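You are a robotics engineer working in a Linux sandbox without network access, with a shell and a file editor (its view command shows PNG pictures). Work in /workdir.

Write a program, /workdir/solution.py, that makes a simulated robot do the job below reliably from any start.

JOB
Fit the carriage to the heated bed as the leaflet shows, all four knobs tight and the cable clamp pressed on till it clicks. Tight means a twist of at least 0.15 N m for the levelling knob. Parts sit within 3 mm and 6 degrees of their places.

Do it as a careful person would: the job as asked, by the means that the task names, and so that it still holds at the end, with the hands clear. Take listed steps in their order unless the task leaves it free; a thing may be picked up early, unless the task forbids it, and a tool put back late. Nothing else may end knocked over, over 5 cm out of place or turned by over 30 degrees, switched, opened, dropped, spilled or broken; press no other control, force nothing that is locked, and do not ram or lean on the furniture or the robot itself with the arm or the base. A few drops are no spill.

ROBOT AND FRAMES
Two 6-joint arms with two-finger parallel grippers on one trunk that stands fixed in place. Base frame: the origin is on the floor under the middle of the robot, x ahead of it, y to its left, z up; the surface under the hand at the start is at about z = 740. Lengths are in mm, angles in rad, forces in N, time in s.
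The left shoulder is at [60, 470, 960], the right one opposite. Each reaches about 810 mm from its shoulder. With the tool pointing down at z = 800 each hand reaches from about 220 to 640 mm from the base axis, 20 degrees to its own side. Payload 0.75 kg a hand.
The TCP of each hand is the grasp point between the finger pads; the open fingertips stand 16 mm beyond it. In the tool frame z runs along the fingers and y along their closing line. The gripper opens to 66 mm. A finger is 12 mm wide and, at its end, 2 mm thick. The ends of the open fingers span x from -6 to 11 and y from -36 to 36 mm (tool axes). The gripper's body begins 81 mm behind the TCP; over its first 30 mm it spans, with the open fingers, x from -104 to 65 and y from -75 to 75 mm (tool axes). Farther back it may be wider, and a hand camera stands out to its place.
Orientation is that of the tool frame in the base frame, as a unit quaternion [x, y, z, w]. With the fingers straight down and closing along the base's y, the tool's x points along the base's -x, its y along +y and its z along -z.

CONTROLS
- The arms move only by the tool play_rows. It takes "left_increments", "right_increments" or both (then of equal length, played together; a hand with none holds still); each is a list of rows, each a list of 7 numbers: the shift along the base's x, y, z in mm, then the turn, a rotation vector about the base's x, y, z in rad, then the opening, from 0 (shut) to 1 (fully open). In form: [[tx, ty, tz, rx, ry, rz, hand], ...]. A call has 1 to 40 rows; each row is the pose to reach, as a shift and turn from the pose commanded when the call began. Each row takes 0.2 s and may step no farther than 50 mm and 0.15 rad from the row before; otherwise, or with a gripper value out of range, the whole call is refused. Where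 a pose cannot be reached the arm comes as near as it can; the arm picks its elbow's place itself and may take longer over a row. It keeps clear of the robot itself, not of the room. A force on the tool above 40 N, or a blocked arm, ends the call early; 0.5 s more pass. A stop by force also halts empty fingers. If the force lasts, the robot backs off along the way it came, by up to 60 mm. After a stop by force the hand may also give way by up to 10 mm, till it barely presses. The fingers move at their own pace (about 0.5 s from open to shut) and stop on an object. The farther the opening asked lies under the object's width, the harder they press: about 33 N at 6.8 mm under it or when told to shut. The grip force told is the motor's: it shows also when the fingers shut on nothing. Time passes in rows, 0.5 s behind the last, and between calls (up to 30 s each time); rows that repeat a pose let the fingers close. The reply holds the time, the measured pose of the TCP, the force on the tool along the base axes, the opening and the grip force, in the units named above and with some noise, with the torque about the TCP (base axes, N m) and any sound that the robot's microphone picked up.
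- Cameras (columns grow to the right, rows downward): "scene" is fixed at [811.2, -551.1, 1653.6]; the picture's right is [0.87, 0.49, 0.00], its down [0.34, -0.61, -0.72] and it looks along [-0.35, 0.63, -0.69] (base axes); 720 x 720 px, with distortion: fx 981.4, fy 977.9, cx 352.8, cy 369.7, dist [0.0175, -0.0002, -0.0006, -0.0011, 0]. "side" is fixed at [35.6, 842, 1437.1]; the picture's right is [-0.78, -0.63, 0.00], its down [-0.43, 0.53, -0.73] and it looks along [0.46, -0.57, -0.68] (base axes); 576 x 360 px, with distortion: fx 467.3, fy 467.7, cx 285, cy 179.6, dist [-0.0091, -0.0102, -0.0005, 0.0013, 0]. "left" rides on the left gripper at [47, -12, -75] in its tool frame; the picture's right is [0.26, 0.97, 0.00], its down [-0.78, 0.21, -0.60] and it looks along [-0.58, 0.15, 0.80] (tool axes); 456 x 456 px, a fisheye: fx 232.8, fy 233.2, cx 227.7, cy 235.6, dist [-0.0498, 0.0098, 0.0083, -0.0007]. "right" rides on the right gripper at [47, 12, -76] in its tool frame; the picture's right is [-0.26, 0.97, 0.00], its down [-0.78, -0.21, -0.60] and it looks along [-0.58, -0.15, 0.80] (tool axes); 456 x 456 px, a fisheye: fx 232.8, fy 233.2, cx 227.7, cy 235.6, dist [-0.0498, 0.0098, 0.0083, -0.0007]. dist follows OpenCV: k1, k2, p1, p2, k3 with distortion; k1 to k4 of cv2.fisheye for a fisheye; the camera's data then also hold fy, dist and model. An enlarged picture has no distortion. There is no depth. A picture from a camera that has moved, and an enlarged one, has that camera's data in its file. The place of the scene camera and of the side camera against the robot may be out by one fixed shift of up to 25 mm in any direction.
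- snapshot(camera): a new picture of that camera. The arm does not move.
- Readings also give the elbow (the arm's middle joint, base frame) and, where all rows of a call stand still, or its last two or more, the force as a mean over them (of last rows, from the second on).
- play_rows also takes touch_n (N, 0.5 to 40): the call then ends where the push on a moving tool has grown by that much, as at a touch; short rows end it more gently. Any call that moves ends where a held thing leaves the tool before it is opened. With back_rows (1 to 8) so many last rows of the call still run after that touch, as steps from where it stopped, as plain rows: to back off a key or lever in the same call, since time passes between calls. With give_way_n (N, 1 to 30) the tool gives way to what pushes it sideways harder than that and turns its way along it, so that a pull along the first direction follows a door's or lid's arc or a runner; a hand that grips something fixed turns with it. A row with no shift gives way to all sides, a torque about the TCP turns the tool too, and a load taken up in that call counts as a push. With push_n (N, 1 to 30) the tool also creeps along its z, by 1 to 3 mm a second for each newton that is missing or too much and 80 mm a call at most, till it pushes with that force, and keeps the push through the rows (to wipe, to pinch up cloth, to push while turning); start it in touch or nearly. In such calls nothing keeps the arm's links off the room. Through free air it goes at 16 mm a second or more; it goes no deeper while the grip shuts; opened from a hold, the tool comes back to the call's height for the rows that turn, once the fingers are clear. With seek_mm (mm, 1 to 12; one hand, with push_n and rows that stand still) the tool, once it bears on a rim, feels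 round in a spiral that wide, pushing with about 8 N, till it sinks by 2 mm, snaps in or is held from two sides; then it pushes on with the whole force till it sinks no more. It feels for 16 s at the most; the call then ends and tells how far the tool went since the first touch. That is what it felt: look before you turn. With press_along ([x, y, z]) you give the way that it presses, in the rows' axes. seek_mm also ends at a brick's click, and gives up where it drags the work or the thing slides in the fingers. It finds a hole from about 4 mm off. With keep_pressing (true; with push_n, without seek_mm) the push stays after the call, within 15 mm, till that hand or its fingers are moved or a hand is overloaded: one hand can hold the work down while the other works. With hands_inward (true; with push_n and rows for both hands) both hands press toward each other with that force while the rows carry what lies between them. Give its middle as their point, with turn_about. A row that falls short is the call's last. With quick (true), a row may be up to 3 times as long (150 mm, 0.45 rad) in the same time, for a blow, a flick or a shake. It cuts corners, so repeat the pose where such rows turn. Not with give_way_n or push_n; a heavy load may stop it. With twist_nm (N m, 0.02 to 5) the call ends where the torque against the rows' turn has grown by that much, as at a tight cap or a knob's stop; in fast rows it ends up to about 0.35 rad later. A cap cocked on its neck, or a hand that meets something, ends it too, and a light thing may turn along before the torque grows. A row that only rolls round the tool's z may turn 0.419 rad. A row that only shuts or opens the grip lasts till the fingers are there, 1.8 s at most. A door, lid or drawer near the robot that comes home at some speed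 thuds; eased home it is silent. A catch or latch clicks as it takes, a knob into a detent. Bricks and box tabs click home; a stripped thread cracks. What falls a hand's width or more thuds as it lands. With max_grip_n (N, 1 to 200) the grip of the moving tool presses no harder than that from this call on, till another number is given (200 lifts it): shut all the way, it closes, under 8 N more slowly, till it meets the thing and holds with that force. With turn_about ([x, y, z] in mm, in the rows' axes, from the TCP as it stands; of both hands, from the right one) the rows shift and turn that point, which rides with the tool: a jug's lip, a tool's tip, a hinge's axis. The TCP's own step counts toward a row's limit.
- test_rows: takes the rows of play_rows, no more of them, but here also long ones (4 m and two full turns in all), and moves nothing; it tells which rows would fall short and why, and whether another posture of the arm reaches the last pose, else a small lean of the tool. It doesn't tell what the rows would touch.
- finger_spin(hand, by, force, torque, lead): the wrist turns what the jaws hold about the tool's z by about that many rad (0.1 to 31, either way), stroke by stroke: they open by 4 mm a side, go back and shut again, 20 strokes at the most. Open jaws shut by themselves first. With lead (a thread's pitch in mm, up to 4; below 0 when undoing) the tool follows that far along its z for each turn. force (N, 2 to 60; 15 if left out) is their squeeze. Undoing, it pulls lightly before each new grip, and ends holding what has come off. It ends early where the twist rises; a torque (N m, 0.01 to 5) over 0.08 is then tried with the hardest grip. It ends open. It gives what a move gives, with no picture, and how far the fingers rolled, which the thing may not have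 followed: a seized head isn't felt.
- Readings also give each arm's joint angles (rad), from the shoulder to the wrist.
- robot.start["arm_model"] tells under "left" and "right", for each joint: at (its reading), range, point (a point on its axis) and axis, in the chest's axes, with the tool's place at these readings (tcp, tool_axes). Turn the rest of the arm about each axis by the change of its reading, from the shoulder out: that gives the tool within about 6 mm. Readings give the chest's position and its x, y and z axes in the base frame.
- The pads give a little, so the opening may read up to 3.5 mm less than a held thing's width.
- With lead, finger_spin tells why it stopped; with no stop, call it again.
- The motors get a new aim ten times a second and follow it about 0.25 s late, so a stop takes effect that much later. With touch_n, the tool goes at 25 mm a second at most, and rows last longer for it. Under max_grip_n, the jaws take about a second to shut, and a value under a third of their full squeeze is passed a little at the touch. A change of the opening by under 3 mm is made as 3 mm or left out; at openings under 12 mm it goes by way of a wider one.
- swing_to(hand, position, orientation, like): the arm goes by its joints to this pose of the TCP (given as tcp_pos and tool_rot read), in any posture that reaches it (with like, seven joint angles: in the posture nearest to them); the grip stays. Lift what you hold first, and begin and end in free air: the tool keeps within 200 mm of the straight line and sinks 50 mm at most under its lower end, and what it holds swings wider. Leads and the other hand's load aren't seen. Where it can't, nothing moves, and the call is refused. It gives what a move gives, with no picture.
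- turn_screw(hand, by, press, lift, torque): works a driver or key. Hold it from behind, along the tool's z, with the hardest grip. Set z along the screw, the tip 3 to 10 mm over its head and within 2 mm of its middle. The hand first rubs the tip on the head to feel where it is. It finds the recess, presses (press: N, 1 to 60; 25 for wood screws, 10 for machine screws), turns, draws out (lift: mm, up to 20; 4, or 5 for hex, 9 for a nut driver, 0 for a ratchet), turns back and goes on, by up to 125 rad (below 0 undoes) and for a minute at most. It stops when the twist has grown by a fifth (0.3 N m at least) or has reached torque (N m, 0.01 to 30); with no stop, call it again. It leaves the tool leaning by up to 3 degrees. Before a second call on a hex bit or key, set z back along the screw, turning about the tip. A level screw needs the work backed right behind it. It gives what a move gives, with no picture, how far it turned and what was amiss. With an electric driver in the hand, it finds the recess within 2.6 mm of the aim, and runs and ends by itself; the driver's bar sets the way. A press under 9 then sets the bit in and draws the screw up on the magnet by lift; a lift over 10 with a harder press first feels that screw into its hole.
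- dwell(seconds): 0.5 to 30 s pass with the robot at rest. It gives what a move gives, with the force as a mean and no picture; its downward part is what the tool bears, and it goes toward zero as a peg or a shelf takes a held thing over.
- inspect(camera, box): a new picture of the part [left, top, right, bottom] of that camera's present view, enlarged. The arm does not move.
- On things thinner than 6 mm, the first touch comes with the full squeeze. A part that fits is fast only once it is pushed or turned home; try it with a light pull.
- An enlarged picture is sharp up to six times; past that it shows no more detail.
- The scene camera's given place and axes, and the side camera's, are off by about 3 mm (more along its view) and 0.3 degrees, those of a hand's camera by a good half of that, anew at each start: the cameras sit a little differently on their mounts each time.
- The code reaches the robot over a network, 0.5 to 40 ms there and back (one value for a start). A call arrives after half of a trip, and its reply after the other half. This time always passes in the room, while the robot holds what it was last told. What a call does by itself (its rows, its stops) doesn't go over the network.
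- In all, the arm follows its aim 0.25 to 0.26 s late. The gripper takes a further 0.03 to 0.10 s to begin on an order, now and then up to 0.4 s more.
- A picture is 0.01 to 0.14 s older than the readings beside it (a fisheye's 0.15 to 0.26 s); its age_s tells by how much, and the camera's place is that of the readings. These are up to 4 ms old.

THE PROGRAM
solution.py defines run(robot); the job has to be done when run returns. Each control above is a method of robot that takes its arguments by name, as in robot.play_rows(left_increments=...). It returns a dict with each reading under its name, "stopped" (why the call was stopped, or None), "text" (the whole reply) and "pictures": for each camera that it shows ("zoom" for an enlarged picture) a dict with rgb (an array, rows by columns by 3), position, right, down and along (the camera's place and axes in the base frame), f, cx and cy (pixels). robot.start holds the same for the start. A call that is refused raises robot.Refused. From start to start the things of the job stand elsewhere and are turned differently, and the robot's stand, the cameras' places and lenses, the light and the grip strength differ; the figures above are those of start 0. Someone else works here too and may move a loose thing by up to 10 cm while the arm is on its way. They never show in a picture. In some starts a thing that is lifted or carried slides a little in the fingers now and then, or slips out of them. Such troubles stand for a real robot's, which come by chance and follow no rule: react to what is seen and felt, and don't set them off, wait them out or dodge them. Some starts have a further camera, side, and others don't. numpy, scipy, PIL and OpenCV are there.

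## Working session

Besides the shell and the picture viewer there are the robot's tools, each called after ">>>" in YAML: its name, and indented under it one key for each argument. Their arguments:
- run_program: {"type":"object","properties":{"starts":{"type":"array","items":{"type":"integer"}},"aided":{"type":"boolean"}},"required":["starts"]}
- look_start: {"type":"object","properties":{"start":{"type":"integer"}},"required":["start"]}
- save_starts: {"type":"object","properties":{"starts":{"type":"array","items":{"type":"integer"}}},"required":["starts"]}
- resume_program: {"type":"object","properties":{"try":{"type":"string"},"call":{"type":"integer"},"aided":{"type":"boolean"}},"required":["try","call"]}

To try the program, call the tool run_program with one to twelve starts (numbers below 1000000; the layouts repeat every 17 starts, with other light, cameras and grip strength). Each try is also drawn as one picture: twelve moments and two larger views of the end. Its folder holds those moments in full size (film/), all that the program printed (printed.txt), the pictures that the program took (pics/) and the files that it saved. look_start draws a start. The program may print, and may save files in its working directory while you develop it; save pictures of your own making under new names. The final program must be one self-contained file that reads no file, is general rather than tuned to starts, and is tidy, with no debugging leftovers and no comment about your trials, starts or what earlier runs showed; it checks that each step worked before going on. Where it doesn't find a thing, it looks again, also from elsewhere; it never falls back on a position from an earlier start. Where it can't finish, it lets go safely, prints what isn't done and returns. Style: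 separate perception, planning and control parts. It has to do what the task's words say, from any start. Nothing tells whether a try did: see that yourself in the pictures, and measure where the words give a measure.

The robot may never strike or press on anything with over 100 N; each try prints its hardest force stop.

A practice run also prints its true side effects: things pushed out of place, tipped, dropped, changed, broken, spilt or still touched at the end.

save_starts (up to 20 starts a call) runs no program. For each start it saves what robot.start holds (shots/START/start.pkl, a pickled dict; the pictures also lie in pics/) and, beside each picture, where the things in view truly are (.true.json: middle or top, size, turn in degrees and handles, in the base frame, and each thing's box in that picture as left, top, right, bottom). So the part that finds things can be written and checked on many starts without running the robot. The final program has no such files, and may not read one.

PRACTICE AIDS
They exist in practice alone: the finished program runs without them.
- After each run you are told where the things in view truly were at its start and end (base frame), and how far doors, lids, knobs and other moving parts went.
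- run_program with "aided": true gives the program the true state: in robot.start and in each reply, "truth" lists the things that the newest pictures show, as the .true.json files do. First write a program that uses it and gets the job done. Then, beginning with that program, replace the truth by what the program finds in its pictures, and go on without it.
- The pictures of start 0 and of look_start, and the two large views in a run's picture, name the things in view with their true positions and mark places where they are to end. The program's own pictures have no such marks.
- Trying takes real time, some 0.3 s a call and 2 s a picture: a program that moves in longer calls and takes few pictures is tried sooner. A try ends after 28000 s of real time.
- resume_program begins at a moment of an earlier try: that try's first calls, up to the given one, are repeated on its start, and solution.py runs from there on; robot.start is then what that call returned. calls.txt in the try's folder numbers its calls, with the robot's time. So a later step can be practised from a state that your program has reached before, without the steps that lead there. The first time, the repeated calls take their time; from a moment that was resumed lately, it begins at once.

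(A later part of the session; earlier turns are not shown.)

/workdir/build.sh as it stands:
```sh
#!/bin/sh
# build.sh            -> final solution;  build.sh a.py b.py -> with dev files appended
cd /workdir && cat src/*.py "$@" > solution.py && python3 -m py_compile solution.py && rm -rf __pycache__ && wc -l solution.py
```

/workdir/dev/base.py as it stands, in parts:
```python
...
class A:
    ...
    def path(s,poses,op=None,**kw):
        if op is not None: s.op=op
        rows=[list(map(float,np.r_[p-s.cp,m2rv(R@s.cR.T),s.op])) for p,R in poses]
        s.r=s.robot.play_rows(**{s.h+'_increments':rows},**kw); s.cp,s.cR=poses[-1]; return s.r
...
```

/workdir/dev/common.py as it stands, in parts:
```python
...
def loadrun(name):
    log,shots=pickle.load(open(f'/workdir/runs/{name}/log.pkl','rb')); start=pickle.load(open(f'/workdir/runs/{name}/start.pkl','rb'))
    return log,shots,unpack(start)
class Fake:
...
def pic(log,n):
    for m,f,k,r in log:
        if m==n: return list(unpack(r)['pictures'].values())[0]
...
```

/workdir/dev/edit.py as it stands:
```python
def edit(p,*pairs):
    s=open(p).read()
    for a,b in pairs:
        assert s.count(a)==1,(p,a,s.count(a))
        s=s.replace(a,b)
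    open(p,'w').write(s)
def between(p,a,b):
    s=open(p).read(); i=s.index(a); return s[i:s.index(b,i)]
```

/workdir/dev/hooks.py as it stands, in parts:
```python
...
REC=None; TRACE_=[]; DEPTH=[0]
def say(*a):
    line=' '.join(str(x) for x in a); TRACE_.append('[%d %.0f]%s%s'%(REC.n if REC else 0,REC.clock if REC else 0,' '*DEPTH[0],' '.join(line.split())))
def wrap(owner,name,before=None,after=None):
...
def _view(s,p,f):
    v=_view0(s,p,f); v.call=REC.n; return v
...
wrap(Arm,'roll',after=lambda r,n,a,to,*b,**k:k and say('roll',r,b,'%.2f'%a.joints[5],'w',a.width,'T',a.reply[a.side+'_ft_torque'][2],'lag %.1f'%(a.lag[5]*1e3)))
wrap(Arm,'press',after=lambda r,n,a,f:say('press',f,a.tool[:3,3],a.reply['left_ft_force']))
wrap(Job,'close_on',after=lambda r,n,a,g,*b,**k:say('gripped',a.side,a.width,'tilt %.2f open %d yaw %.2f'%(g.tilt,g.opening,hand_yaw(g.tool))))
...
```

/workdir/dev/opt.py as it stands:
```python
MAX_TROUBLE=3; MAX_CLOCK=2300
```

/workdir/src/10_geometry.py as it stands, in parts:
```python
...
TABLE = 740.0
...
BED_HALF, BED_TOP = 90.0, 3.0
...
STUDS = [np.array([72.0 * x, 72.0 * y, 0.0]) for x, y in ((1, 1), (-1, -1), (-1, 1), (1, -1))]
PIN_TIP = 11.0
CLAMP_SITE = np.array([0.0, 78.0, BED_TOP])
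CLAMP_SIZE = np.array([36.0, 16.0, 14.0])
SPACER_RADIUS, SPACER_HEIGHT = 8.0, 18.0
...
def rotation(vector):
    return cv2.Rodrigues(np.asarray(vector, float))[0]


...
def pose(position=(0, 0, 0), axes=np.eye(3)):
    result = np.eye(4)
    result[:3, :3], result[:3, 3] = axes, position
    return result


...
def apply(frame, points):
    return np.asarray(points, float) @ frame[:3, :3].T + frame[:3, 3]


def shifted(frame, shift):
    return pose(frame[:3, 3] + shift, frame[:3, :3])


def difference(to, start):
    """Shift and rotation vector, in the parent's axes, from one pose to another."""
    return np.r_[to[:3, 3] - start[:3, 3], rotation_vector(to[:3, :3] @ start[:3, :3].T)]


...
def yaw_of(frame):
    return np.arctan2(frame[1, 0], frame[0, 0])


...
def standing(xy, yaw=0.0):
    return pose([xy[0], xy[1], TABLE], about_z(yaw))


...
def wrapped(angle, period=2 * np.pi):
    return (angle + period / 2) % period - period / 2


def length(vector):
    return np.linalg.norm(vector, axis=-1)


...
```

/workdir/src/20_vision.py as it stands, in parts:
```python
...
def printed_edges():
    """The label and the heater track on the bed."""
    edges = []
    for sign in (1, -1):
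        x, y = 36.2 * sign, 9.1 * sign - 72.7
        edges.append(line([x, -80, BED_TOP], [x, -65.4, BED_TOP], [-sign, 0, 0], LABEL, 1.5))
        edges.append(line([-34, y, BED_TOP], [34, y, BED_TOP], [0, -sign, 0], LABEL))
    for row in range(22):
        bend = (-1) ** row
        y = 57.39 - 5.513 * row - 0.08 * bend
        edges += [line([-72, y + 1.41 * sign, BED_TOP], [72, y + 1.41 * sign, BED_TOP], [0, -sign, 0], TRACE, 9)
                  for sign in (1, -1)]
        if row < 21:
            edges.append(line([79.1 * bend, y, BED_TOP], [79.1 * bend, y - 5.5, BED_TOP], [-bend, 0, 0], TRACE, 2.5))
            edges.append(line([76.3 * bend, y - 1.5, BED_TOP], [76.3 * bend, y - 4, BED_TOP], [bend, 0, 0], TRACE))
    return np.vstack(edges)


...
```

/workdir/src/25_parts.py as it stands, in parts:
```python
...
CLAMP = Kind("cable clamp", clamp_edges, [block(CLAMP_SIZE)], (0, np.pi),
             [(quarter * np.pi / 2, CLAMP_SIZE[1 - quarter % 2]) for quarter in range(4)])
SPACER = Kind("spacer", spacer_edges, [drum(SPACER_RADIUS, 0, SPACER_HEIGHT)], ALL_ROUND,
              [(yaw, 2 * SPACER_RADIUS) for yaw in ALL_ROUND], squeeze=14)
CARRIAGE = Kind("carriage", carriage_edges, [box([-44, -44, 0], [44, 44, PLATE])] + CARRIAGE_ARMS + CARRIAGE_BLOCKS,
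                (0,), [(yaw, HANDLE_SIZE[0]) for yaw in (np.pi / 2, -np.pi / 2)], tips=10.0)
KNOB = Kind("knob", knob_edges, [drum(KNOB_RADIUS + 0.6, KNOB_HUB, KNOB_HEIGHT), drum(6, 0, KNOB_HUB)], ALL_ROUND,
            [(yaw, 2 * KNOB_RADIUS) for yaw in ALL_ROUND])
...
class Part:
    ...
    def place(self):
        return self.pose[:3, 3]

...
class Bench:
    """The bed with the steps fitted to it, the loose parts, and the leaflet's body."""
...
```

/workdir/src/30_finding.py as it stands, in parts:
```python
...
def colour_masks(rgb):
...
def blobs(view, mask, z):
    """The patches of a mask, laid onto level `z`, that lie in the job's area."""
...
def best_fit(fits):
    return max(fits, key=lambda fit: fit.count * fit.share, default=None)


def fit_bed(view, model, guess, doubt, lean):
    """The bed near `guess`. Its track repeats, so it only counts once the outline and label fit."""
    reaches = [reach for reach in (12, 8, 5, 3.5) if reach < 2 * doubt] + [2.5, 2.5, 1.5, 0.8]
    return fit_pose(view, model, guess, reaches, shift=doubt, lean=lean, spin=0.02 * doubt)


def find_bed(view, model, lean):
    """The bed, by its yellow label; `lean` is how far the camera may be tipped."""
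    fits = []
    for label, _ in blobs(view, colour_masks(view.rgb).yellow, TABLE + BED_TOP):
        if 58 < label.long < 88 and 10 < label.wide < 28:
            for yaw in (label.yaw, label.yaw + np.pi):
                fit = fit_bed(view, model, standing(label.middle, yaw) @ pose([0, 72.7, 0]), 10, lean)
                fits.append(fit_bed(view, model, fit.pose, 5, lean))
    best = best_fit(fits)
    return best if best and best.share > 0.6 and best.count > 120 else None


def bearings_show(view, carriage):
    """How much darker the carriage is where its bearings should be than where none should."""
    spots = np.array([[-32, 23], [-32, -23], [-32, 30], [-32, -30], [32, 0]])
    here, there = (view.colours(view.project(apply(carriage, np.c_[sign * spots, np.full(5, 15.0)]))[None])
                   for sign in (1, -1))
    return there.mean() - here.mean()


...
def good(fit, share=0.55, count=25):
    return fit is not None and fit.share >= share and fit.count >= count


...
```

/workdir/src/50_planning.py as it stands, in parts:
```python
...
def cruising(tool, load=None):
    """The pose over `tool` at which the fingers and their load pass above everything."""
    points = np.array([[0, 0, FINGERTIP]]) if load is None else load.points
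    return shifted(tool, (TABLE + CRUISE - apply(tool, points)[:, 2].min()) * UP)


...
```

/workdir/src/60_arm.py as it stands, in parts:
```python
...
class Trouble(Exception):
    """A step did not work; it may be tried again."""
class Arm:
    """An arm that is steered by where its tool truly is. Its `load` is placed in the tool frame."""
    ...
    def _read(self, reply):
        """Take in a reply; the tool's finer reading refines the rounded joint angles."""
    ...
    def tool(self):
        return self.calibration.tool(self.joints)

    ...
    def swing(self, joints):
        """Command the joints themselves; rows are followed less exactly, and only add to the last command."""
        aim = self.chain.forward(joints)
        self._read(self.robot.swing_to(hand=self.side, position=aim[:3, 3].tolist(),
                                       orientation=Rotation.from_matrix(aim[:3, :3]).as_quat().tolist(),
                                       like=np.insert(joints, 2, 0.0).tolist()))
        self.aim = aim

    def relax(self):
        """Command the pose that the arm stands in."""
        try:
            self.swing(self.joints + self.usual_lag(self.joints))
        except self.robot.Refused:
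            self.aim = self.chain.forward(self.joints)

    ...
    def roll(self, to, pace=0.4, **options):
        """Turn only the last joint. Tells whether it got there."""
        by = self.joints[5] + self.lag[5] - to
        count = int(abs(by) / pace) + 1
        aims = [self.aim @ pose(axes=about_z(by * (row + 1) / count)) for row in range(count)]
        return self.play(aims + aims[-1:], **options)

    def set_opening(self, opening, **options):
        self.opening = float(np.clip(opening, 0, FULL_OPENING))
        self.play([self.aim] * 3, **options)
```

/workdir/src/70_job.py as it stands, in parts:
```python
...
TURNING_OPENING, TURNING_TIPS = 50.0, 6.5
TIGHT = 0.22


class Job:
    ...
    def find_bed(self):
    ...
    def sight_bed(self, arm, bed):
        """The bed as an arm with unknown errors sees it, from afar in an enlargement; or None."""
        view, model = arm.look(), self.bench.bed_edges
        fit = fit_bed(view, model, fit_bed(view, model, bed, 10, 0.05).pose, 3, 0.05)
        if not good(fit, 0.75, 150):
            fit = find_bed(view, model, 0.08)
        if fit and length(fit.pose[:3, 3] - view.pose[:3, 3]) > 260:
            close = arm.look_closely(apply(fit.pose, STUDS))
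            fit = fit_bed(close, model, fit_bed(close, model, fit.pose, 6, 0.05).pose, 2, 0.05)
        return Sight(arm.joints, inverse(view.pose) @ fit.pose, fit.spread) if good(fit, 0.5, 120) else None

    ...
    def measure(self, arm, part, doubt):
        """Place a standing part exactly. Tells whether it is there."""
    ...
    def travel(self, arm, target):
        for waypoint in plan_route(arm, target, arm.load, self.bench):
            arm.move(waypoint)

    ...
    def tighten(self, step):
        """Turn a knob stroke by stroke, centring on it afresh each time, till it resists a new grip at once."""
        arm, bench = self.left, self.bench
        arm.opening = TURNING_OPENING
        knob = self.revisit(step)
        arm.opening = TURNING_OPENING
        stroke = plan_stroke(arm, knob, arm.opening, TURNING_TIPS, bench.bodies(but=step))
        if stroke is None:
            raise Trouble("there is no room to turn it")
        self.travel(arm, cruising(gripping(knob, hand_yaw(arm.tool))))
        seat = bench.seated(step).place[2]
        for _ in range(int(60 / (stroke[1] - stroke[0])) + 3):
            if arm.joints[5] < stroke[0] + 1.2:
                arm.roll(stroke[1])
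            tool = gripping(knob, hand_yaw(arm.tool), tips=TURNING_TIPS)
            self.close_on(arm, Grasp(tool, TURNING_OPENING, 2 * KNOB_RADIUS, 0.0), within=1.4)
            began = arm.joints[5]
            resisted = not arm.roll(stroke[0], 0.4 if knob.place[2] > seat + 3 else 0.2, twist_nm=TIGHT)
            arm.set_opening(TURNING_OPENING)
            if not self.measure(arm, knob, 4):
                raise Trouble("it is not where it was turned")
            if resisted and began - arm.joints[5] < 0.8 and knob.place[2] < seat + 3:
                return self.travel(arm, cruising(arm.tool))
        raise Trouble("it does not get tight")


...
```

View /workdir/v/a.png

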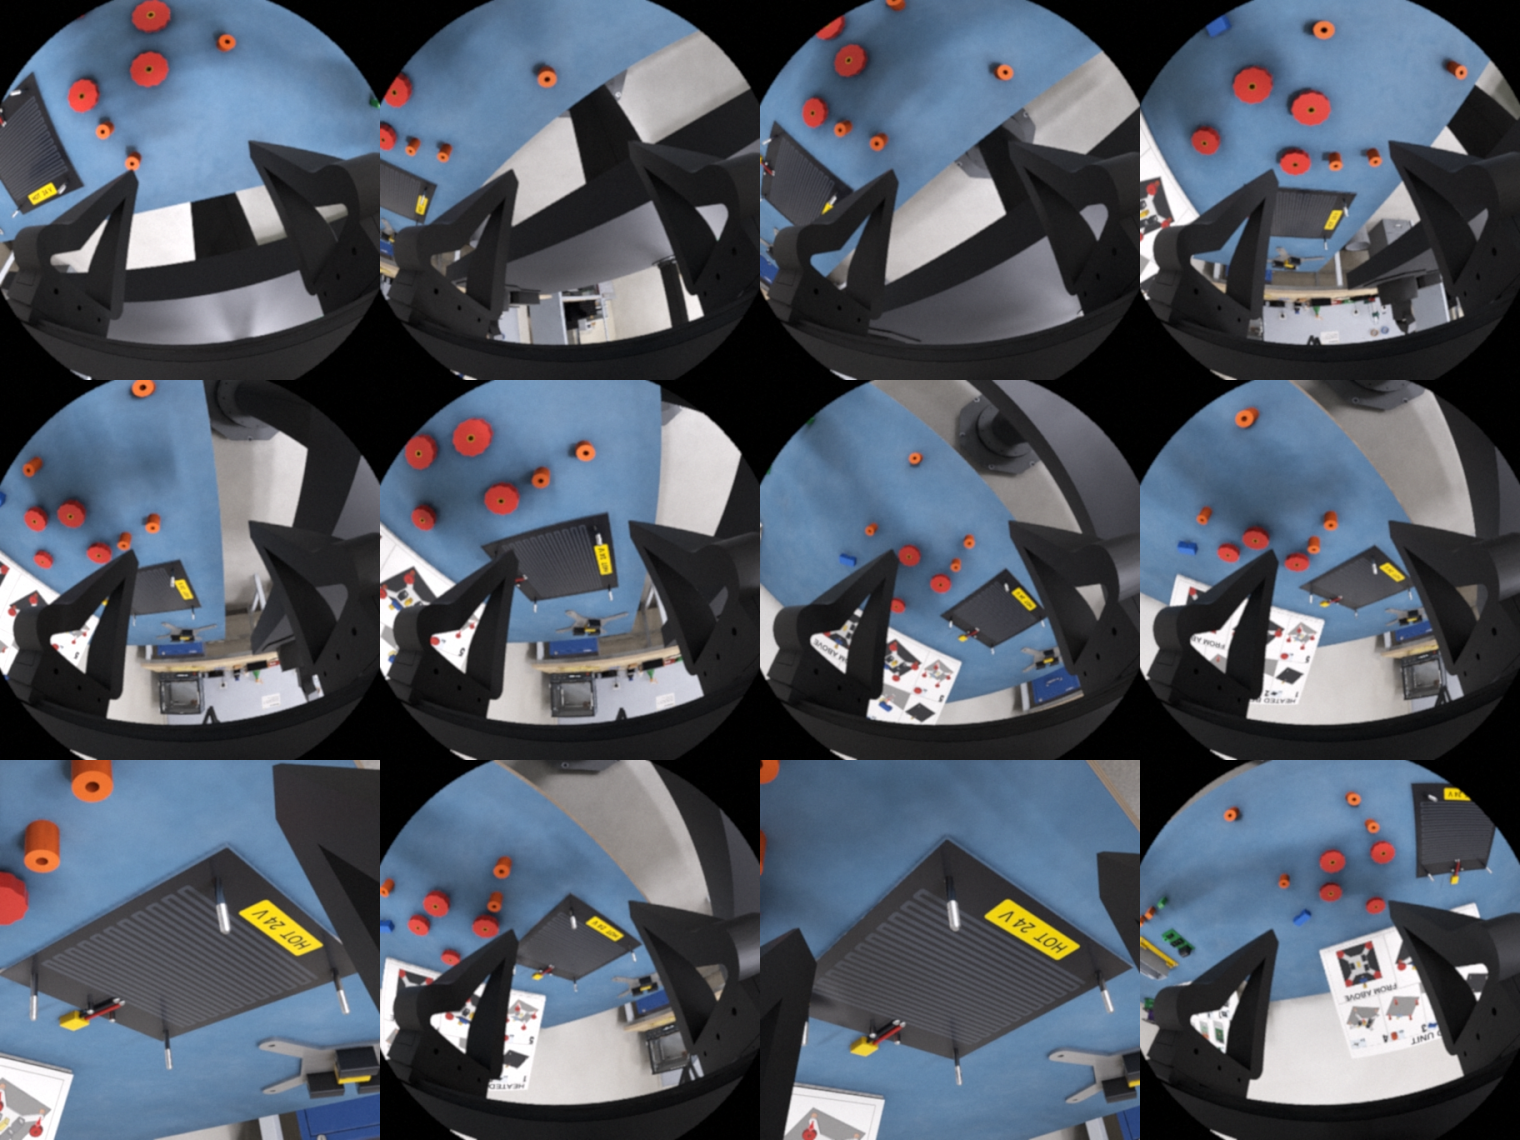

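```bash
cd /workdir && cat > dev/t53.py <<'E'
exec(open('/workdir/dev/common.py').read())
run=sys.argv[1]; a,b=map(int,sys.argv[2:4]); side=sys.argv[4]
log,shots,start=loadrun(run); arm=Arm(Fake(start),side); bench=Bench()
S=pickle.load(open(f'/workdir/runs/{run}/states.pkl','rb')); 
def _kind(n): return {k.name:k for k in (CLAMP,SPACER,KNOB,CARRIAGE)}[n]
bed=pickle.loads(S[min(S)])['bench']['bed']
for n,f,k,r in log:
    if not a<=n<=b: continue
    if f in('dwell','play_rows','swing_to'): arm._read(r)
    if f=='snapshot' and k['camera']==side:
        view=arm._view(pic(log,n),True); model=bench.bed_edges
        fit=fit_bed(view,model,fit_bed(view,model,bed,10,0.05).pose,3,0.05)
        label=apply(bed,[0,-72.7,3]); L=[bl for bl,_ in blobs(view,colour_masks(view.rgb).yellow,TABLE+3)]
        print(n,'%.2f/%d'%fit[1:3],'dist %d'%length(bed[:3,3]-view.pose[:3,3]),[( (bl.middle-label[:2]).round(),round(bl.long),round(bl.wide),round(wrapped(bl.yaw-yaw_of(bed),np.pi)*57)) for bl in L if length(bl.middle-label[:2])<110])
        fb=find_bed(view,model,0.08); print('   find',fb and '%.2f/%d'%fb[1:3])
        for bl in L:
            if length(bl.middle-label[:2])<110:
                # turn the bed about the camera so that the label is where it shows
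                eye=view.pose[:3,3]; u=label-eye; v=np.r_[bl.middle,label[2]]-eye; R=rotation(np.cross(u/length(u),v/length(v)))
                g=pose(eye+R@(bed[:3,3]-eye),R@bed[:3,:3])
                f1=fit_bed(view,model,g,10,0.05); f2=fit_bed(view,model,f1.pose,3,0.05); print('   swung','%.2f/%d'%f1[1:3],'%.2f/%d'%f2[1:3],difference(f2.pose,g)*[1,1,1,57,57,57])
E
python3 dev/t53.py 033_start41 61 96 right
```

```text
63 0.00/0 dist 772 []
   find None
67 0.35/89 dist 324 [(array([-5., 31.]), 92, 24, 0)]
   find None
   swung 0.96/166 0.96/166 [  2.97 -10.71   4.5   -2.87   2.34  -0.06]
70 0.09/9 dist 412 [(array([18., 56.]), 98, 25, -2)]
   find None
   swung 0.98/109 0.98/108 [ 0.73 -2.65 -5.52 -0.48  2.39 -1.27]
73 1.00/107 dist 351 [(array([ 8., -2.]), 32, 12, -14)]
   find None
   swung 0.62/59 0.62/59 [ 0.11  4.74  4.54 -0.54  0.24 -3.9 ]
76 0.19/48 dist 361 [(array([-12.,  68.]), 105, 25, 0)]
   find None
   swung 0.71/173 0.71/173 [ 0.25  1.2  -3.01 -1.09  1.27  0.66]
79 0.12/30 dist 384 [(array([19., 35.]), 96, 24, -5)]
   find None
   swung 0.77/184 0.77/185 [ 0.69 -2.25 -5.62 -0.22  3.49 -1.94]
82 0.35/138 dist 301 [(array([ 1., 36.]), 92, 25, -2)]
   find None
   swung 0.98/316 0.98/315 [-0.24  3.77 -8.97 -0.72  3.   -0.99]
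85 0.36/109 dist 425 [(array([-4., 28.]), 89, 25, -2)]
   find None
   swung 0.79/238 0.79/238 [  3.34   4.55 -11.77   0.77   2.45  -1.89]
88 0.83/240 dist 386 [(array([16., 27.]), 94, 24, -4)]
   find None
   swung 0.76/214 0.76/213 [ -5.66 -18.89   4.41  -1.85   3.26  -3.23]
92 0.85/247 dist 323 [(array([ 4., 17.]), 87, 23, -4)]
   find 0.85/247
   swung 0.85/241 0.85/241 [-1.08 -6.86 -2.62 -1.19  2.87 -3.66]
96 0.27/53 dist 363 [(array([-2., 15.]), 62, 24, -4)]
   find 1.00/148
   swung 1.00/148 1.00/148 [-0.64  9.25 -3.73  1.68  2.54 -1.14]
```

```bash
cd /workdir && cat > /tmp/e3.py <<'E'
import sys; sys.path.insert(0,'dev')
from edit import *
edit('src/10_geometry.py',('PIN_TIP = 11.0\n','PIN_TIP = 11.0\nLABEL_SITE = np.array([0.0, -72.7, BED_TOP])\n'))
edit('src/20_vision.py',('x, y = 36.2 * sign, 9.1 * sign - 72.7','x, y = 36.2 * sign, 9.1 * sign + LABEL_SITE[1]'))
edit('src/30_finding.py',('''standing(label.middle, yaw) @ pose([0, 72.7, 0]), 10, lean)''','''standing(label.middle, yaw) @ pose([0, -LABEL_SITE[1], 0]), 10, lean)'''),
('''def bearings_show''','''def fit_known_bed(view, model, bed):
    """The bed, seen by a camera that may be tipped: yellow patches near the label's place suggest which way."""
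    eye, label, guesses = view.pose[:3, 3], apply(bed, LABEL_SITE), [bed]
    for patch, _ in blobs(view, colour_masks(view.rgb).yellow, label[2]):
        if length(patch.middle - label[:2]) < 110:
            expected, seen = label - eye, np.r_[patch.middle, label[2]] - eye
            tip = rotation(np.cross(expected, seen) / length(expected) / length(seen))
            guesses.append(pose(eye, tip) @ shifted(bed, -eye))
    return best_fit([fit_bed(view, model, fit_bed(view, model, guess, 10, 0.05).pose, 3, 0.05) for guess in guesses])


def bearings_show'''))
p='src/70_job.py'
edit(p,('''        fit = fit_bed(view, model, fit_bed(view, model, bed, 10, 0.05).pose, 3, 0.05)
        if not good(fit, 0.75, 150):
''','''        fit = fit_known_bed(view, model, bed)
        if not good(fit, 0.7, 100):
'''),
('TIGHT = 0.22\n','''# Twists (N m). The wrist's own friction counts in the second; not much more would spin the bed on the table.
SNUG, TIGHT = 0.12, 0.27
'''),
('''        """Turn a knob stroke by stroke, centring on it afresh each time, till it resists a new grip at once."""''',
'''        """Run a knob down stroke by stroke, centring on it afresh each time, and wind it tight once it resists."""'''),
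(between(p,'            began = arm.joints[5]','        raise Trouble("it does not get tight")'),
'''            resisted = not arm.roll(stroke[0], 0.4 if knob.place[2] > seat + 3 else 0.2, twist_nm=SNUG)
            twist = arm.wind(TIGHT, max(stroke[0] - 0.1, arm.joints[5] - 0.6)) if resisted else 0.0
            arm.set_opening(TURNING_OPENING)
            if not self.measure(arm, knob, 4):
                raise Trouble("it is not where it was turned")
            if twist > 0.85 * TIGHT and knob.place[2] < seat + 3:
                return self.travel(arm, cruising(arm.tool))
'''))
edit('src/60_arm.py',('''    def set_opening''','''    def wind(self, twist, limit):
        """Turn the last joint on by small steps till it meets this twist (N m) or reaches `limit`. Returns the twist."""
        joints, twists = self.joints + self.lag, [0.0] * 4
        while np.mean(twists[-4:]) < twist and joints[5] > limit:
            joints[5] -= 0.025
            self.swing(joints)
            twists.append(-self.tool[:3, 2] @ self.reply[self.side + "_ft_torque"])
        self.relax()
        return np.mean(twists[-4:])

    def set_opening'''))
edit('dev/hooks.py',("wrap(Arm,'press'","""def _wind(r,n,a,*b): say('wind',n,'%.2f'%r,'j5 %.2f'%a.joints[5],[l[3]['left_ft_torque'][2] for l in REC.log[-n:]])
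wrap(Arm,'wind',after=_wind)
wrap(Arm,'press'"""))
E
python3 /tmp/e3.py; for r in 033_start43 033_start44 033_start45; do echo $r; grep -E "=====|TROUBLE|thread|bring_near|survey" runs/$r/trace.txt | cut -c1-130; done
```

```text
033_start43
[42 92]survey
[62 118]===== 0 cable clamp T(421,270,758 y-96 t0)
[62 118]  bring_near [525.18 29.57 743.09]
[142 200]  thread 19 end [ 0.36 -0.14 5.25 0.09 -0.01 -0. 0.54] at entry [-0.31 0.1 -0. -1.25]
[180 232]===== 1 spacer T(421,270,758 y-96 t0)
[239 286]  thread 26 end [ 0.52 -0.09 4.35 0.18 -0.16 -0.08 1.59] at entry [-0.47 0.19 0.07 -0.96]
[259 303]===== 2 spacer T(421,269,758 y-96 t0)
[305 355]  thread 12 end [ 1.39 -0.59 4.97 0.02 0.07 0.2 -0.61] at entry [0.25 0. 0.21 0.65]
[326 373]===== 3 spacer T(422,269,758 y-96 t0)
[388 456]  thread 19 end [ 1.12 -0.16 4.93 0.02 -0.4 -0.32 -0.34] at entry [ 0.6 -0.06 -0.33 -1.04]
[409 474]===== 4 spacer T(422,270,758 y-97 t0)
[461 532]  thread 22 end [ 1.47 -0.8 4.41 -0.18 -0.21 0.03 0.58] at entry [-0.42 0.22 0.05 0.2 ]
[481 548]===== 5 carriage T(422,270,758 y-97 t0)
[543 607]  thread 36 end [-0.19 0.49 -1.54 -0.04 0.38 0.08 5.58]
[581 635]  thread 19 end [-0.59 -0.05 0.04 0.01 0.42 0.11 4.38] at entry [-0.57 -0.17 0.04 1.5 ]
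[615 660]  thread 16 end [ 1.52 -1.04 4.2 -0.54 -0.67 0.02 -3.19] at entry [ 0.29 -0.29 0.15 -0.97]
[630 671]===== 6 knob T(422,270,758 y-97 t0)
[677 717]  thread 13 end [ 1.33 -0.59 4.31 -0.37 -0.4 0.13 -0.48] at entry [ 0.41 -0.03 0.08 0.43]
[769 844]===== 7 knob T(421,269,758 y-97 t0)
[811 890]  thread 13 end [ 1.35 -0.49 4.47 0.07 -0.19 -0.37 1.54] at entry [-0.15 0. -0.25 0.26]
[888 1013]===== 8 knob T(418,272,758 y-98 t0)
[930 1066]  thread 12 end [-0.43 0.28 -0.36 0.09 0.13 -0.07 4.22]
[1006 1180]===== 9 knob T(418,275,758 y-97 t0)
[1049 1230]  thread 13 end [ 1.04 -0.86 4.73 0.16 -0.29 -0.48 -0.72] at entry [ 0.19 -0.07 -0.48 -1.35]
033_start44
[40 87]survey
[60 113]===== 0 cable clamp T(413,277,758 y-88 t0)
[60 113]  bring_near [522.75 -8.24 743.13]
[157 209]  thread 30 end [ 0.97 -0.54 4.4 -0.17 -1.33 -0.11 0.91] at entry [-0.09 -0.11 -0.08 -0.06]
[190 236]===== 1 spacer T(413,278,758 y-88 t0)
[233 279]  thread 16 end [ 1.03 -0.43 5.92 -0.23 0.08 0.02 0.49] at entry [0.02 0.17 0.01 2.91]
[254 296]===== 2 spacer T(413,278,758 y-88 t0)
[294 342]  thread 13 end [ 1.51 -0.46 4.85 -0.16 -0.22 0.13 0.6 ] at entry [ 0.36 -0.14 -0.26 0.8 ]
[314 358]===== 3 spacer T(413,278,758 y-88 t0)
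[383 443]  thread 38 end [ 0.99 -0.36 4.99 0.2 0.26 0.47 0.79] at entry [-0.5 0.18 0.49 1.14]
[403 459]===== 4 spacer T(413,278,758 y-88 t0)
[459 522]  thread 26 end [ 1.6 -0.64 5.21 -0.16 -0.13 -0.11 -0.34] at entry [ 0. -0.4 -0.13 -0.71]
[479 538]===== 5 carriage T(413,278,758 y-88 t0)
[529 608]  thread 21 end [ 1.02 -0.29 5.13 0.26 -0.34 -0.04 -1.06] at entry [-0.25 0.1 -0.06 -2.07]
[542 617]===== 6 knob T(413,278,758 y-88 t0)
[595 671]  thread 22 end [ 0.8 -0.59 4.81 -0.28 0.09 0.37 -0.02] at entry [ 0.8 -0.42 0.17 -1.4 ]
[673 785]===== 7 knob T(413,278,758 y-88 t0)
[744 854]  thread 42 end [ 0.44 -0.1 5.64 0.3 -0.06 -0.13 -0.98] at entry [ 1.02 -0.76 -0.12 -1.48]
[814 966]===== 8 knob T(409,281,758 y-88 t0)
[860 1019]  thread 16 end [ 0.41 -0.37 5.21 0.04 -0.17 0. 0.33] at entry [-0.27 -0.03 0.06 -0.19]
[939 1133]===== 9 knob T(408,281,758 y-88 t0)
[939 1133]  bring_near [608.51 83.9 743.35]
[1022 1233]  thread 13 end [ 0.98 -0.91 4.22 -0.15 -0.36 -0.07 -0.18] at entry [ 0.13 -0.11 -0.08 -1.12]
033_start45
[39 85]survey
[58 110]===== 0 cable clamp T(416,296,758 y-101 t0)
[58 110]  bring_near [597.78 -51.33 742.48]
[179 286]  thread 13 end [ 1.37 -0.59 4.18 0.6 0.06 0.04 0.84] at entry [ 0.07 0.32 0.06 -0.11]
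[218 321]===== 1 spacer T(414,296,758 y-101 t0)
[281 386]  thread 20 end [ 0.57 -0.23 4.26 0.1 -0.08 -0.26 0.87] at entry [ 0.02 0.55 -0.26 -0.56]
[302 404]===== 2 spacer T(415,296,758 y-101 t0)
[359 465]  thread 30 end [-0.7 0.18 0.4 0.07 0.28 -0.23 5.72] at entry [-0.76 0.22 -0.21 0.89]
[390 489]  thread 13 end [ 1.3 -0.29 5.13 -0.02 -0.22 -0.1 -0.21] at entry [-0. 0.1 -0.1 0.72]
[410 506]===== 3 spacer T(415,296,758 y-101 t0)
[468 577]  thread 27 end [ 0.91 -0.41 4. 0.03 -0.28 0.12 1.38] at entry [ 0.06 -0.19 0.13 0.79]
[489 595]===== 4 spacer T(415,296,758 y-101 t0)
[533 650]  thread 17 end [ 1.29 -0.76 5.38 -0.14 -0.52 -0.08 0.3 ] at entry [ 0.24 -0.25 -0.13 1.19]
[553 668]===== 5 carriage T(415,296,758 y-101 t0)
[596 714]  thread 12 end [-0.13 0.3 -0.75 -0.08 0.86 -0.03 5.08]
[630 741]  thread 14 end [ 1.96 -0.89 5.8 -0.62 0.71 0.05 -2.15] at entry [ 0.31 -0.07 0.05 -0.34]
[643 750]===== 6 knob T(414,296,758 y-101 t0)
[686 794]  thread 15 end [ 1.24 -0.39 4.65 -0.1 -0.4 -0.26 -0.36] at entry [ 0.02 -0.2 -0.28 0.69]
[765 914]===== 7 knob T(415,297,758 y-101 t0)
[811 966]  thread 14 end [ 1.32 -0.24 4.19 -0.15 -0.37 -0.05 0.69] at entry [ 0.2 0.17 -0.05 1.02]
[883 1090]===== 8 knob T(412,298,758 y-102 t0)
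[925 1141]  thread 13 end [ 1.34 -0.77 4.38 -0.13 -0.44 0.12 -0.23] at entry [-0.2 0.04 0.14 2.09]
[1014 1273]===== 9 knob T(409,298,758 y-101 t0)
[1073 1338]  thread 17 end [ 1.22 -1.13 5.82 -0.02 -0.26 0.39 -1.55] at entry [-0.36 -0.16 0.21 0.84]
```

```bash
cd /workdir && python3 - <<'E'
import glob,re
import numpy as np
for f in sorted(glob.glob('runs/03[0-3]_*/trace.txt')):
    prev=''; out=[]; picks=0
    for l in open(f):
        if ' pick ' in l: picks+=1
        m=re.search(r'held (\S+) \[([^\]]*)\]',l)
        if m and not any(w in prev for w in ('lower','thread')):
            d=np.array(m.group(2).split(),float)
            if np.linalg.norm(d[:3])>2.5 or np.linalg.norm(d[3:5])>3: out.append(l.strip()[:100]+'   <- '+prev.strip()[:50])
        prev=l
    print(f,picks); print(*out,sep='\n')
E
```

```text
runs/030_start18/trace.txt 4
[138 212]    held 0.62/72 [-1.33 -4.7 -1.72 0.16 -0.63 0.12]   <- [134 209]    gripped right 15.2 tilt 0.50 open 31 
runs/030_start22/trace.txt 4

runs/030_start23/trace.txt 0

runs/030_start25/trace.txt 4

runs/031_start18/trace.txt 11

runs/031_start23/trace.txt 13

runs/032_start34/trace.txt 11
[119 199]    held 0.36/42 [-0.69 -1.18 2.92 -0.87 -0.84 0.35]   <- [116 196]    gripped right 15.5 tilt 0.20 open 31 
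runs/032_start36/trace.txt 13
[201 408]    held 0.61/61 [-3.16 -4.37 1.49 10.97 -8.43 0.6 ]   <- [198 405]    gripped right 15.6 tilt 0.40 open 31 
runs/032_start37/trace.txt 7

runs/032_start38/trace.txt 8

runs/033_start41/trace.txt 12
[174 321]    held 0.83/90 [ 2.05 1.65 0.82 7.32 -12.94 -0.12]   <- [171 318]    gripped right 35.1 tilt 0.35 open 51 
runs/033_start43/trace.txt 12
[78 136]    held 0.81/88 [ 1.62 -0.57 1.01 -4.38 -14.41 0.57]   <- [75 134]    gripped left 35.4 tilt 0.35 open 51 ya
runs/033_start44/trace.txt 12
[77 131]    held 0.72/78 [ 7.03 0.07 -1.04 -2.82 -18.94 2.63]   <- [74 128]    gripped left 35.5 tilt 0.55 open 51 ya
runs/033_start45/trace.txt 11
```

```bash
cd /workdir && ./build.sh dev/hooks.py dev/opt.py
```

```text
1860 solution.py
```

>>> run_program:
  starts: [47,48,49,67]
  aided: true

```text
start 47: the program ran to its end; ended at 1344 s after 1016 calls; force stops 0; side effects: none; picture: runs/035_start47/film.png
truly, at the start (base frame, mm): heated bed middle [492.0, 277.0, 758.0], turned -87.0 degrees; bed carriage middle [481.0, 513.0, 752.0], turned -109.0 degrees; silicone spacer middle [388.0, 155.0, 749.0], turned -122.0 degrees; silicone spacer middle [319.0, 51.0, 749.0], turned -96.0 degrees; silicone spacer middle [303.0, 128.0, 749.0], turned -55.0 degrees; silicone spacer middle [424.0, -56.0, 749.0], turned -112.0 degrees; cable clamp middle [501.0, 51.0, 747.0], turned -60.0 degrees; levelling knob middle [339.0, 174.0, 747.0], turned -89.0 degrees; levelling knob middle [426.0, 79.0, 747.0], turned -119.0 degrees; levelling knob middle [523.0, 119.0, 747.0], turned -84.0 degrees; levelling knob middle [586.0, 89.0, 747.0], turned -63.0 degrees; terminal block middle [370.0, -280.0, 750.0],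 turned -90.0 degrees; plug-in relay middle [370.0, -335.0, 751.0], turned -90.0 degrees; plug-in relay middle [370.0, -390.0, 751.0], turned -90.0 degrees; main board middle [490.0, -370.0, 752.0], turned -90.0 degrees
truly, at the end (base frame, mm): heated bed middle [487.0, 282.0, 758.0], turned -89.0 degrees; bed carriage middle [474.0, 282.0, 773.0], turned -89.0 degrees; silicone spacer middle [547.0, 211.0, 752.0], turned -150.0 degrees; silicone spacer middle [546.0, 355.0, 752.0], turned 155.0 degrees; silicone spacer middle [401.0, 353.0, 752.0], turned 100.0 degrees; silicone spacer middle [404.0, 209.0, 752.0], turned 159.0 degrees; cable clamp middle [552.0, 283.0, 750.0], turned 91.0 degrees; levelling knob middle [401.0, 353.0, 772.0], turned 40.0 degrees; levelling knob middle [403.0, 209.0, 772.0], turned 35.0 degrees; levelling knob middle [547.0, 211.0, 772.0], turned 23.0 degrees; levelling knob middle [545.0, 355.0, 772.0], turned -4.0 degrees; plug-in relay middle [370.0, -390.0, 751.0], turned -90.0 degrees; plug-in relay middle [370.0, -335.0, 751.0], turned -90.0 degrees; terminal block middle [370.0, -280.0, 750.0], turned -90.0 degrees; main board middle [490.0, -370.0, 752.0], turned -90.0 degrees; controller casing middle [490.0, -530.0, 769.0], turned -90.0 degrees
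The carriage is fitted.
calls 1016 real 2131 s

start 48: the program ran to its end; ended at 1668 s after 1280 calls; force stops 0; side effects: none; picture: runs/035_start48/film.png
truly, at the start (base frame, mm): heated bed middle [488.0, 266.0, 758.0], turned -91.0 degrees; bed carriage middle [434.0, 550.0, 752.0], turned -108.0 degrees; silicone spacer middle [287.0, 135.0, 749.0], turned -95.0 degrees; silicone spacer middle [393.0, 145.0, 749.0], turned -102.0 degrees; silicone spacer middle [366.0, 1.0, 749.0], turned -59.0 degrees; silicone spacer middle [307.0, 86.0, 749.0], turned -109.0 degrees; cable clamp middle [530.0, -53.0, 747.0], turned -113.0 degrees; levelling knob middle [345.0, 156.0, 747.0], turned -77.0 degrees; levelling knob middle [419.0, 15.0, 747.0], turned -90.0 degrees; levelling knob middle [426.0, 94.0, 747.0], turned -105.0 degrees; levelling knob middle [533.0, 9.0, 747.0], turned -102.0 degrees; terminal block middle [370.0, -280.0, 750.0], turned -90.0 degrees; plug-in relay middle [370.0, -335.0, 751.0], turned -90.0 degrees; leaflet middle [749.0, 371.0, 873.0], turned -77.0 degrees; plug-in relay middle [370.0, -390.0, 751.0], turned -90.0 degrees; main board middle [490.0, -370.0, 752.0], turned -90.0 degrees
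truly, at the end (base frame, mm): heated bed middle [487.0, 271.0, 758.0], turned -91.0 degrees; bed carriage middle [475.0, 271.0, 773.0], turned -91.0 degrees; silicone spacer middle [403.0, 345.0, 752.0], turned 89.0 degrees; silicone spacer middle [545.0, 198.0, 752.0], turned -141.0 degrees; silicone spacer middle [401.0, 201.0, 752.0], turned 122.0 degrees; silicone spacer middle [547.0, 342.0, 752.0], turned 157.0 degrees; cable clamp middle [552.0, 270.0, 750.0], turned -91.0 degrees; levelling knob middle [403.0, 345.0, 772.0], turned 48.0 degrees; levelling knob middle [401.0, 201.0, 772.0], turned 94.0 degrees; levelling knob middle [545.0, 198.0, 772.0], turned 176.0 degrees; levelling knob middle [547.0, 342.0, 772.0], turned 11.0 degrees; plug-in relay middle [370.0, -390.0, 751.0], turned -90.0 degrees; plug-in relay middle [370.0, -335.0, 751.0], turned -90.0 degrees; terminal block middle [370.0, -280.0, 750.0], turned -90.0 degrees; main board middle [490.0, -370.0, 752.0], turned -90.0 degrees; controller casing middle [490.0, -530.0, 769.0], turned -90.0 degrees
carriage: the arm was stopped on its way
knob: the bed is not where it was seen
The carriage is fitted.
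calls 1280 real 2568 s

start 49: the program ran to its end; ended at 1576 s after 1173 calls; force stops 0; side effects: none; picture: runs/035_start49/film.png
truly, at the start (base frame, mm): heated bed middle [413.0, 300.0, 758.0], turned -79.0 degrees; bed carriage middle [461.0, 560.0, 752.0], turned -108.0 degrees; silicone spacer middle [306.0, 114.0, 749.0], turned -102.0 degrees; silicone spacer middle [372.0, 70.0, 749.0], turned -86.0 degrees; silicone spacer middle [300.0, 33.0, 749.0], turned -85.0 degrees; silicone spacer middle [434.0, -12.0, 749.0], turned -97.0 degrees; cable clamp middle [534.0, -30.0, 747.0], turned -112.0 degrees; levelling knob middle [434.0, 120.0, 747.0], turned -78.0 degrees; levelling knob middle [428.0, 46.0, 747.0], turned -98.0 degrees; levelling knob middle [573.0, 188.0, 747.0], turned -89.0 degrees; levelling knob middle [507.0, 53.0, 747.0], turned -117.0 degrees; terminal block middle [370.0, -280.0, 750.0], turned -90.0 degrees; plug-in relay middle [370.0, -335.0, 751.0], turned -90.0 degrees; plug-in relay middle [370.0, -390.0, 751.0], turned -90.0 degrees; main board middle [490.0, -370.0, 752.0], turned -90.0 degrees; leaflet middle [785.0, 226.0, 873.0], turned -79.0 degrees
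truly, at the end (base frame, mm): heated bed middle [404.0, 301.0, 758.0], turned -82.0 degrees; bed carriage middle [392.0, 299.0, 773.0], turned -82.0 degrees; silicone spacer middle [311.0, 361.0, 752.0], turned 63.0 degrees; silicone spacer middle [473.0, 238.0, 752.0], turned -105.0 degrees; silicone spacer middle [454.0, 381.0, 752.0], turned -152.0 degrees; silicone spacer middle [330.0, 219.0, 752.0], turned -178.0 degrees; cable clamp middle [469.0, 310.0, 750.0], turned -82.0 degrees; levelling knob middle [310.0, 361.0, 772.0], turned 46.0 degrees; levelling knob middle [330.0, 218.0, 772.0], turned 47.0 degrees; levelling knob middle [473.0, 238.0, 772.0], turned -74.0 degrees; levelling knob middle [453.0, 380.0, 772.0], turned -18.0 degrees; plug-in relay middle [370.0, -390.0, 751.0], turned -90.0 degrees; terminal block middle [370.0, -280.0, 750.0], turned -90.0 degrees; main board middle [490.0, -370.0, 752.0], turned -90.0 degrees; controller casing middle [490.0, -530.0, 769.0], turned -90.0 degrees; display module middle [390.0, -680.0, 763.0], turned -90.0 degrees
spacer: the fingers did not take it
carriage: the bed is not where it was seen
The carriage is fitted.
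calls 1173 real 2403 s

start 67: the program ran to its end; ended at 1468 s after 1170 calls; force stops 0; side effects: none; picture: runs/035_start67/film.png
truly, at the start (base frame, mm): heated bed middle [472.0, 296.0, 758.0], turned -98.0 degrees; bed carriage middle [481.0, 538.0, 752.0], turned -83.0 degrees; silicone spacer middle [314.0, 170.0, 749.0], turned -112.0 degrees; silicone spacer middle [354.0, 66.0, 749.0], turned -120.0 degrees; silicone spacer middle [440.0, -43.0, 749.0], turned -109.0 degrees; silicone spacer middle [300.0, -11.0, 749.0], turned -120.0 degrees; cable clamp middle [478.0, 55.0, 747.0], turned -87.0 degrees; levelling knob middle [421.0, 110.0, 747.0], turned -86.0 degrees; levelling knob middle [410.0, 23.0, 747.0], turned -109.0 degrees; levelling knob middle [541.0, 113.0, 747.0], turned -98.0 degrees; levelling knob middle [604.0, 112.0, 747.0], turned -102.0 degrees; terminal block middle [370.0, -280.0, 750.0], turned -90.0 degrees; plug-in relay middle [370.0, -335.0, 751.0], turned -90.0 degrees; plug-in relay middle [370.0, -390.0, 751.0], turned -90.0 degrees
truly, at the end (base frame, mm): heated bed middle [463.0, 303.0, 758.0], turned -98.0 degrees; bed carriage middle [451.0, 304.0, 773.0], turned -98.0 degrees; silicone spacer middle [511.0, 223.0, 752.0], turned -163.0 degrees; silicone spacer middle [390.0, 386.0, 752.0], turned 41.0 degrees; silicone spacer middle [532.0, 366.0, 752.0], turned -54.0 degrees; silicone spacer middle [369.0, 244.0, 752.0], turned 57.0 degrees; cable clamp middle [527.0, 293.0, 750.0], turned -98.0 degrees; levelling knob middle [389.0, 386.0, 772.0], turned 56.0 degrees; levelling knob middle [369.0, 244.0, 772.0], turned 22.0 degrees; levelling knob middle [511.0,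 223.0, 772.0], turned -177.0 degrees; levelling knob middle [532.0, 365.0, 772.0], turned -51.0 degrees; plug-in relay middle [370.0, -390.0, 751.0], turned -90.0 degrees; plug-in relay middle [370.0, -335.0, 751.0], turned -90.0 degrees; terminal block middle [370.0, -280.0, 750.0], turned -90.0 degrees; main board middle [490.0, -370.0, 752.0], turned -90.0 degrees; controller casing middle [490.0, -530.0, 769.0], turned -90.0 degrees
spacer: it cannot be fitted as it is held
The carriage is fitted.
calls 1170 real 2344 s
```

```bash
cd /workdir && for r in 035_start48 035_start49 035_start67; do echo "#### $r"; grep -B9 -A9 TROUBLE runs/$r/trace.txt | cut -c1-210; done
```

```text
#### 035_start48
[528 642]  bed True 0.92/625 [ 0. 0.09 -0.65 -0.01 -0.05 0.1 ]
[529 642]  standing spacer 0.76/83 [408.18 194.36 744.32] [-0.43 0.89 0.76] T(403,196,752 y127 t0)
[529 642]===== 5 carriage T(488,266,758 y-91 t0)
[529 642] fetch
[529 642]  pick left [439.08 550.97 739.58]
[534 658]   standing carriage 1.00/192 [439.64 549.37 740.39] [ 0.57 -1.59 0.81] T(434,550,752 y-108 t0)
[546 672]    settle 10 [-0.73 -0.22 -1.42]
[547 673]   gripped left 11.6 tilt 0.00 open 20 yaw 2.82
[548 676]   ! play_rows {} stopped in row 6 (left hand): the held thing left the tool; the commanded pose is now the measured one None
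[549 676]   TROUBLE in pick the arm was stopped on its way
[549 676]withdraw
[549 676] release left
[557 691]bed True 0.95/242 [ 0.37 2.37 -2.99 -0.92 -0.45 0.18]
[557 691]survey
[566 709]known knob(349,154) knob(430,92) knob(422,13) knob(538,6) riage(440,554) leaflet 700
[566 709]===== again 5 carriage T(488,266,758 y-91 t0)
[566 709] see_seated
[569 715]  bed True 0.90/351 [-0.9 -1.82 2.23 0.71 0.82 -0.12]
[570 715]  standing carriage 0.12/32 [486.12 261.45 758.57] [ 4.92 -3.47 -2.89] T(433,548,752 y-108 t0)
--
[965 1218] land
[968 1227]  held 0.75/169 [-0.02 -0. -0.04 0.03 0.1 0.06]
[969 1227]  bed True 0.98/126 [-0.43 0.78 -0.88 0.84 -0.28 -0.61]
[976 1236]  settle 7 [0.54 0.32 0.62]
[978 1237]  held 0.76/171 [ 0.09 -0. -0.05 -0.07 -0.14 -0.08]
[979 1237]  bed True 0.98/118 [ 0.05 -0.3 0.65 -0.19 0.07 0.03]
[995 1249]  thread 16 end [ 0.06 0.47 5.28 0.25 0.42 -0.16 0.23] at entry [ 0.09 -0.29 -0.47 -0.53]
[997 1250]  held 0.82/185 [-0.01 -0.02 0.05 -0.07 -0.01 0.14]
[998 1250]  bed False 0.95/94 [ 0.16 -0.23 0.18 -0.08 -0.08 -0.24]
[998 1250]  TROUBLE in land the bed is not where it was seen
[998 1250]withdraw
[998 1250] put_down left
[1012 1266]  lower 11 end [-1.28 -1.67 -1.69 -0.03 -0.07 -0.24 6.14]
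[1012 1266]  release left
[1019 1279]bed True 0.99/254 [-0.69 2.66 -1.78 -0.1 0.05 0.35]
[1019 1279]survey
[1029 1297]  standing spacer 0.48/41 [406.37 195.51 746.5 ] [5.75 4.24 6.5 ] T(402,197,752 y122 t0)
[1030 1297]  standing spacer 0.27/30 [403.38 328.96 738.23] [ 0.12 -5.41 -1.77] T(404,342,752 y89 t0)
[1030 1297]known knob(422,13) knob(531,416) leaflet 701
#### 035_start49
[223 311]  press 20 [481.99 319.09 775.18] [10.5, -2.9, 26.9]
[226 315]  see_seated
[228 316]   bed True 1.00/661 [-0.01 0.03 0.16 -0.04 0.03 0.01]
[229 316]   standing cable clamp 1.00/108 [483.73 318.27 745.63] [-0.52 -0.09 1.34] T(476,313,750 y-79 t0)
[229 316]===== 1 spacer T(413,301,758 y-79 t0)
[229 316] fetch
[229 316]  pick left [381.6 73.5 741.01]
[233 322]   standing spacer 1.00/109 [381.32 73.27 743.7 ] [-0.28 -0.23 2.69] T(372,70,749 y-86 t0)
[239 330]    settle 5 [-0.47 0.08 0.56]
[240 332]    TROUBLE in close_on the fingers did not take it
[240 332]withdraw
[240 332] release left
[247 343]bed True 1.00/324 [ 1.11 1.17 -1.05 -0.31 0.25 0.09]
[247 343]survey
[251 348]  standing spacer 1.00/112 [418.58 163.07 736.53] [ 0.7 -3.2 -3.47] T(410,161,749 y-100 t0)
[257 360]known knob(441,127) riage(466,565) pacer(444,-7) knob(437,51) knob(516,56) knob(582,193) pacer(310,36) pacer(316,117) pacer(418,163) leaflet 714
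[257 360]===== again 1 spacer T(413,301,758 y-79 t0)
[257 360] see_seated
[260 366]  bed True 0.95/635 [-0.47 -1.32 1.33 0.43 -0.1 -0.02]
--
[549 670] fetch
[549 670]  pick left [466.57 565.99 741.03]
[554 686]   standing carriage 1.00/192 [465.85 565.61 741.85] [-0.72 -0.39 0.82] T(461,560,752 y-108 t0)
[563 697]    settle 8 [-0.71 -0.26 0.48]
[564 698]   gripped left 11.5 tilt 0.00 open 20 yaw 2.84
[567 701]   held 1.00/143 [ 0.51 0.07 0.53 0.29 -0.31 -0.09] T(462,559,810 y-108 t0)
[567 701] land
[571 718]  held 1.00/143 [ 0.06 -0.09 -0.17 0.08 -0.23 -0. ] T(404,295,819 y-79 t2)
[572 718]  bed False 0.77/97 [-0.87 0.68 -0.86 -0.31 0.11 0.05]
[572 718]  TROUBLE in land the bed is not where it was seen
[572 718]withdraw
[572 718] put_down left
[583 732]  lower 9 end [ 0.76 -0.77 -1.81 0.08 -0.19 -0.07 6.11]
[583 732]  release left
[591 750]bed True 0.97/317 [ 0.66 2.4 -2.7 -0.66 0.25 0.18]
[591 750]survey
[600 768]known knob(443,123) knob(437,51) knob(516,56) knob(580,192) riage(379,520) leaflet 714
[600 768]===== again 5 carriage T(413,301,758 y-79 t0)
[600 768] see_seated
#### 035_start67
[331 375]  standing spacer 0.86/94 [407.81 382.3 745.77] [ 0.15 -0.01 1.2 ] T(398,380,752 y41 t0)
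[331 375]===== 3 spacer T(471,297,758 y-98 t0)
[331 375] fetch
[331 375]  pick left [453.79 -39.65 742.43]
[336 387]   standing spacer 1.00/110 [453.05 -39.95 744.1 ] [-0.74 -0.3 1.67] T(440,-43,749 y-109 t0)
[342 395]    settle 5 [-0.14 0.43 -1.7 ]
[343 397]   gripped left 13.8 tilt 0.35 open 31 yaw -0.53
[346 400]   held 0.68/75 [ 0.42 -0.12 -0.19 -0.25 -0.24 -0. ]
[346 400] land
[346 400]  TROUBLE in land it cannot be fitted as it is held
[346 400]withdraw
[346 400] put_down left
[360 417]  lower 12 end [ 0.39 1.19 -2.93 0.38 0.22 0.45 7. ]
[360 417]  release left
[366 426]bed True 1.00/271 [-1.02 0.81 -1.32 -0.01 -0.47 0.11]
[366 426]survey
[375 444]known riage(489,542) knob(433,113) knob(423,26) knob(553,117) knob(616,117) pacer(312,-8) pacer(349,38) leaflet 742
[375 444]===== again 3 spacer T(471,297,758 y-98 t0)
[375 444] see_seated
```

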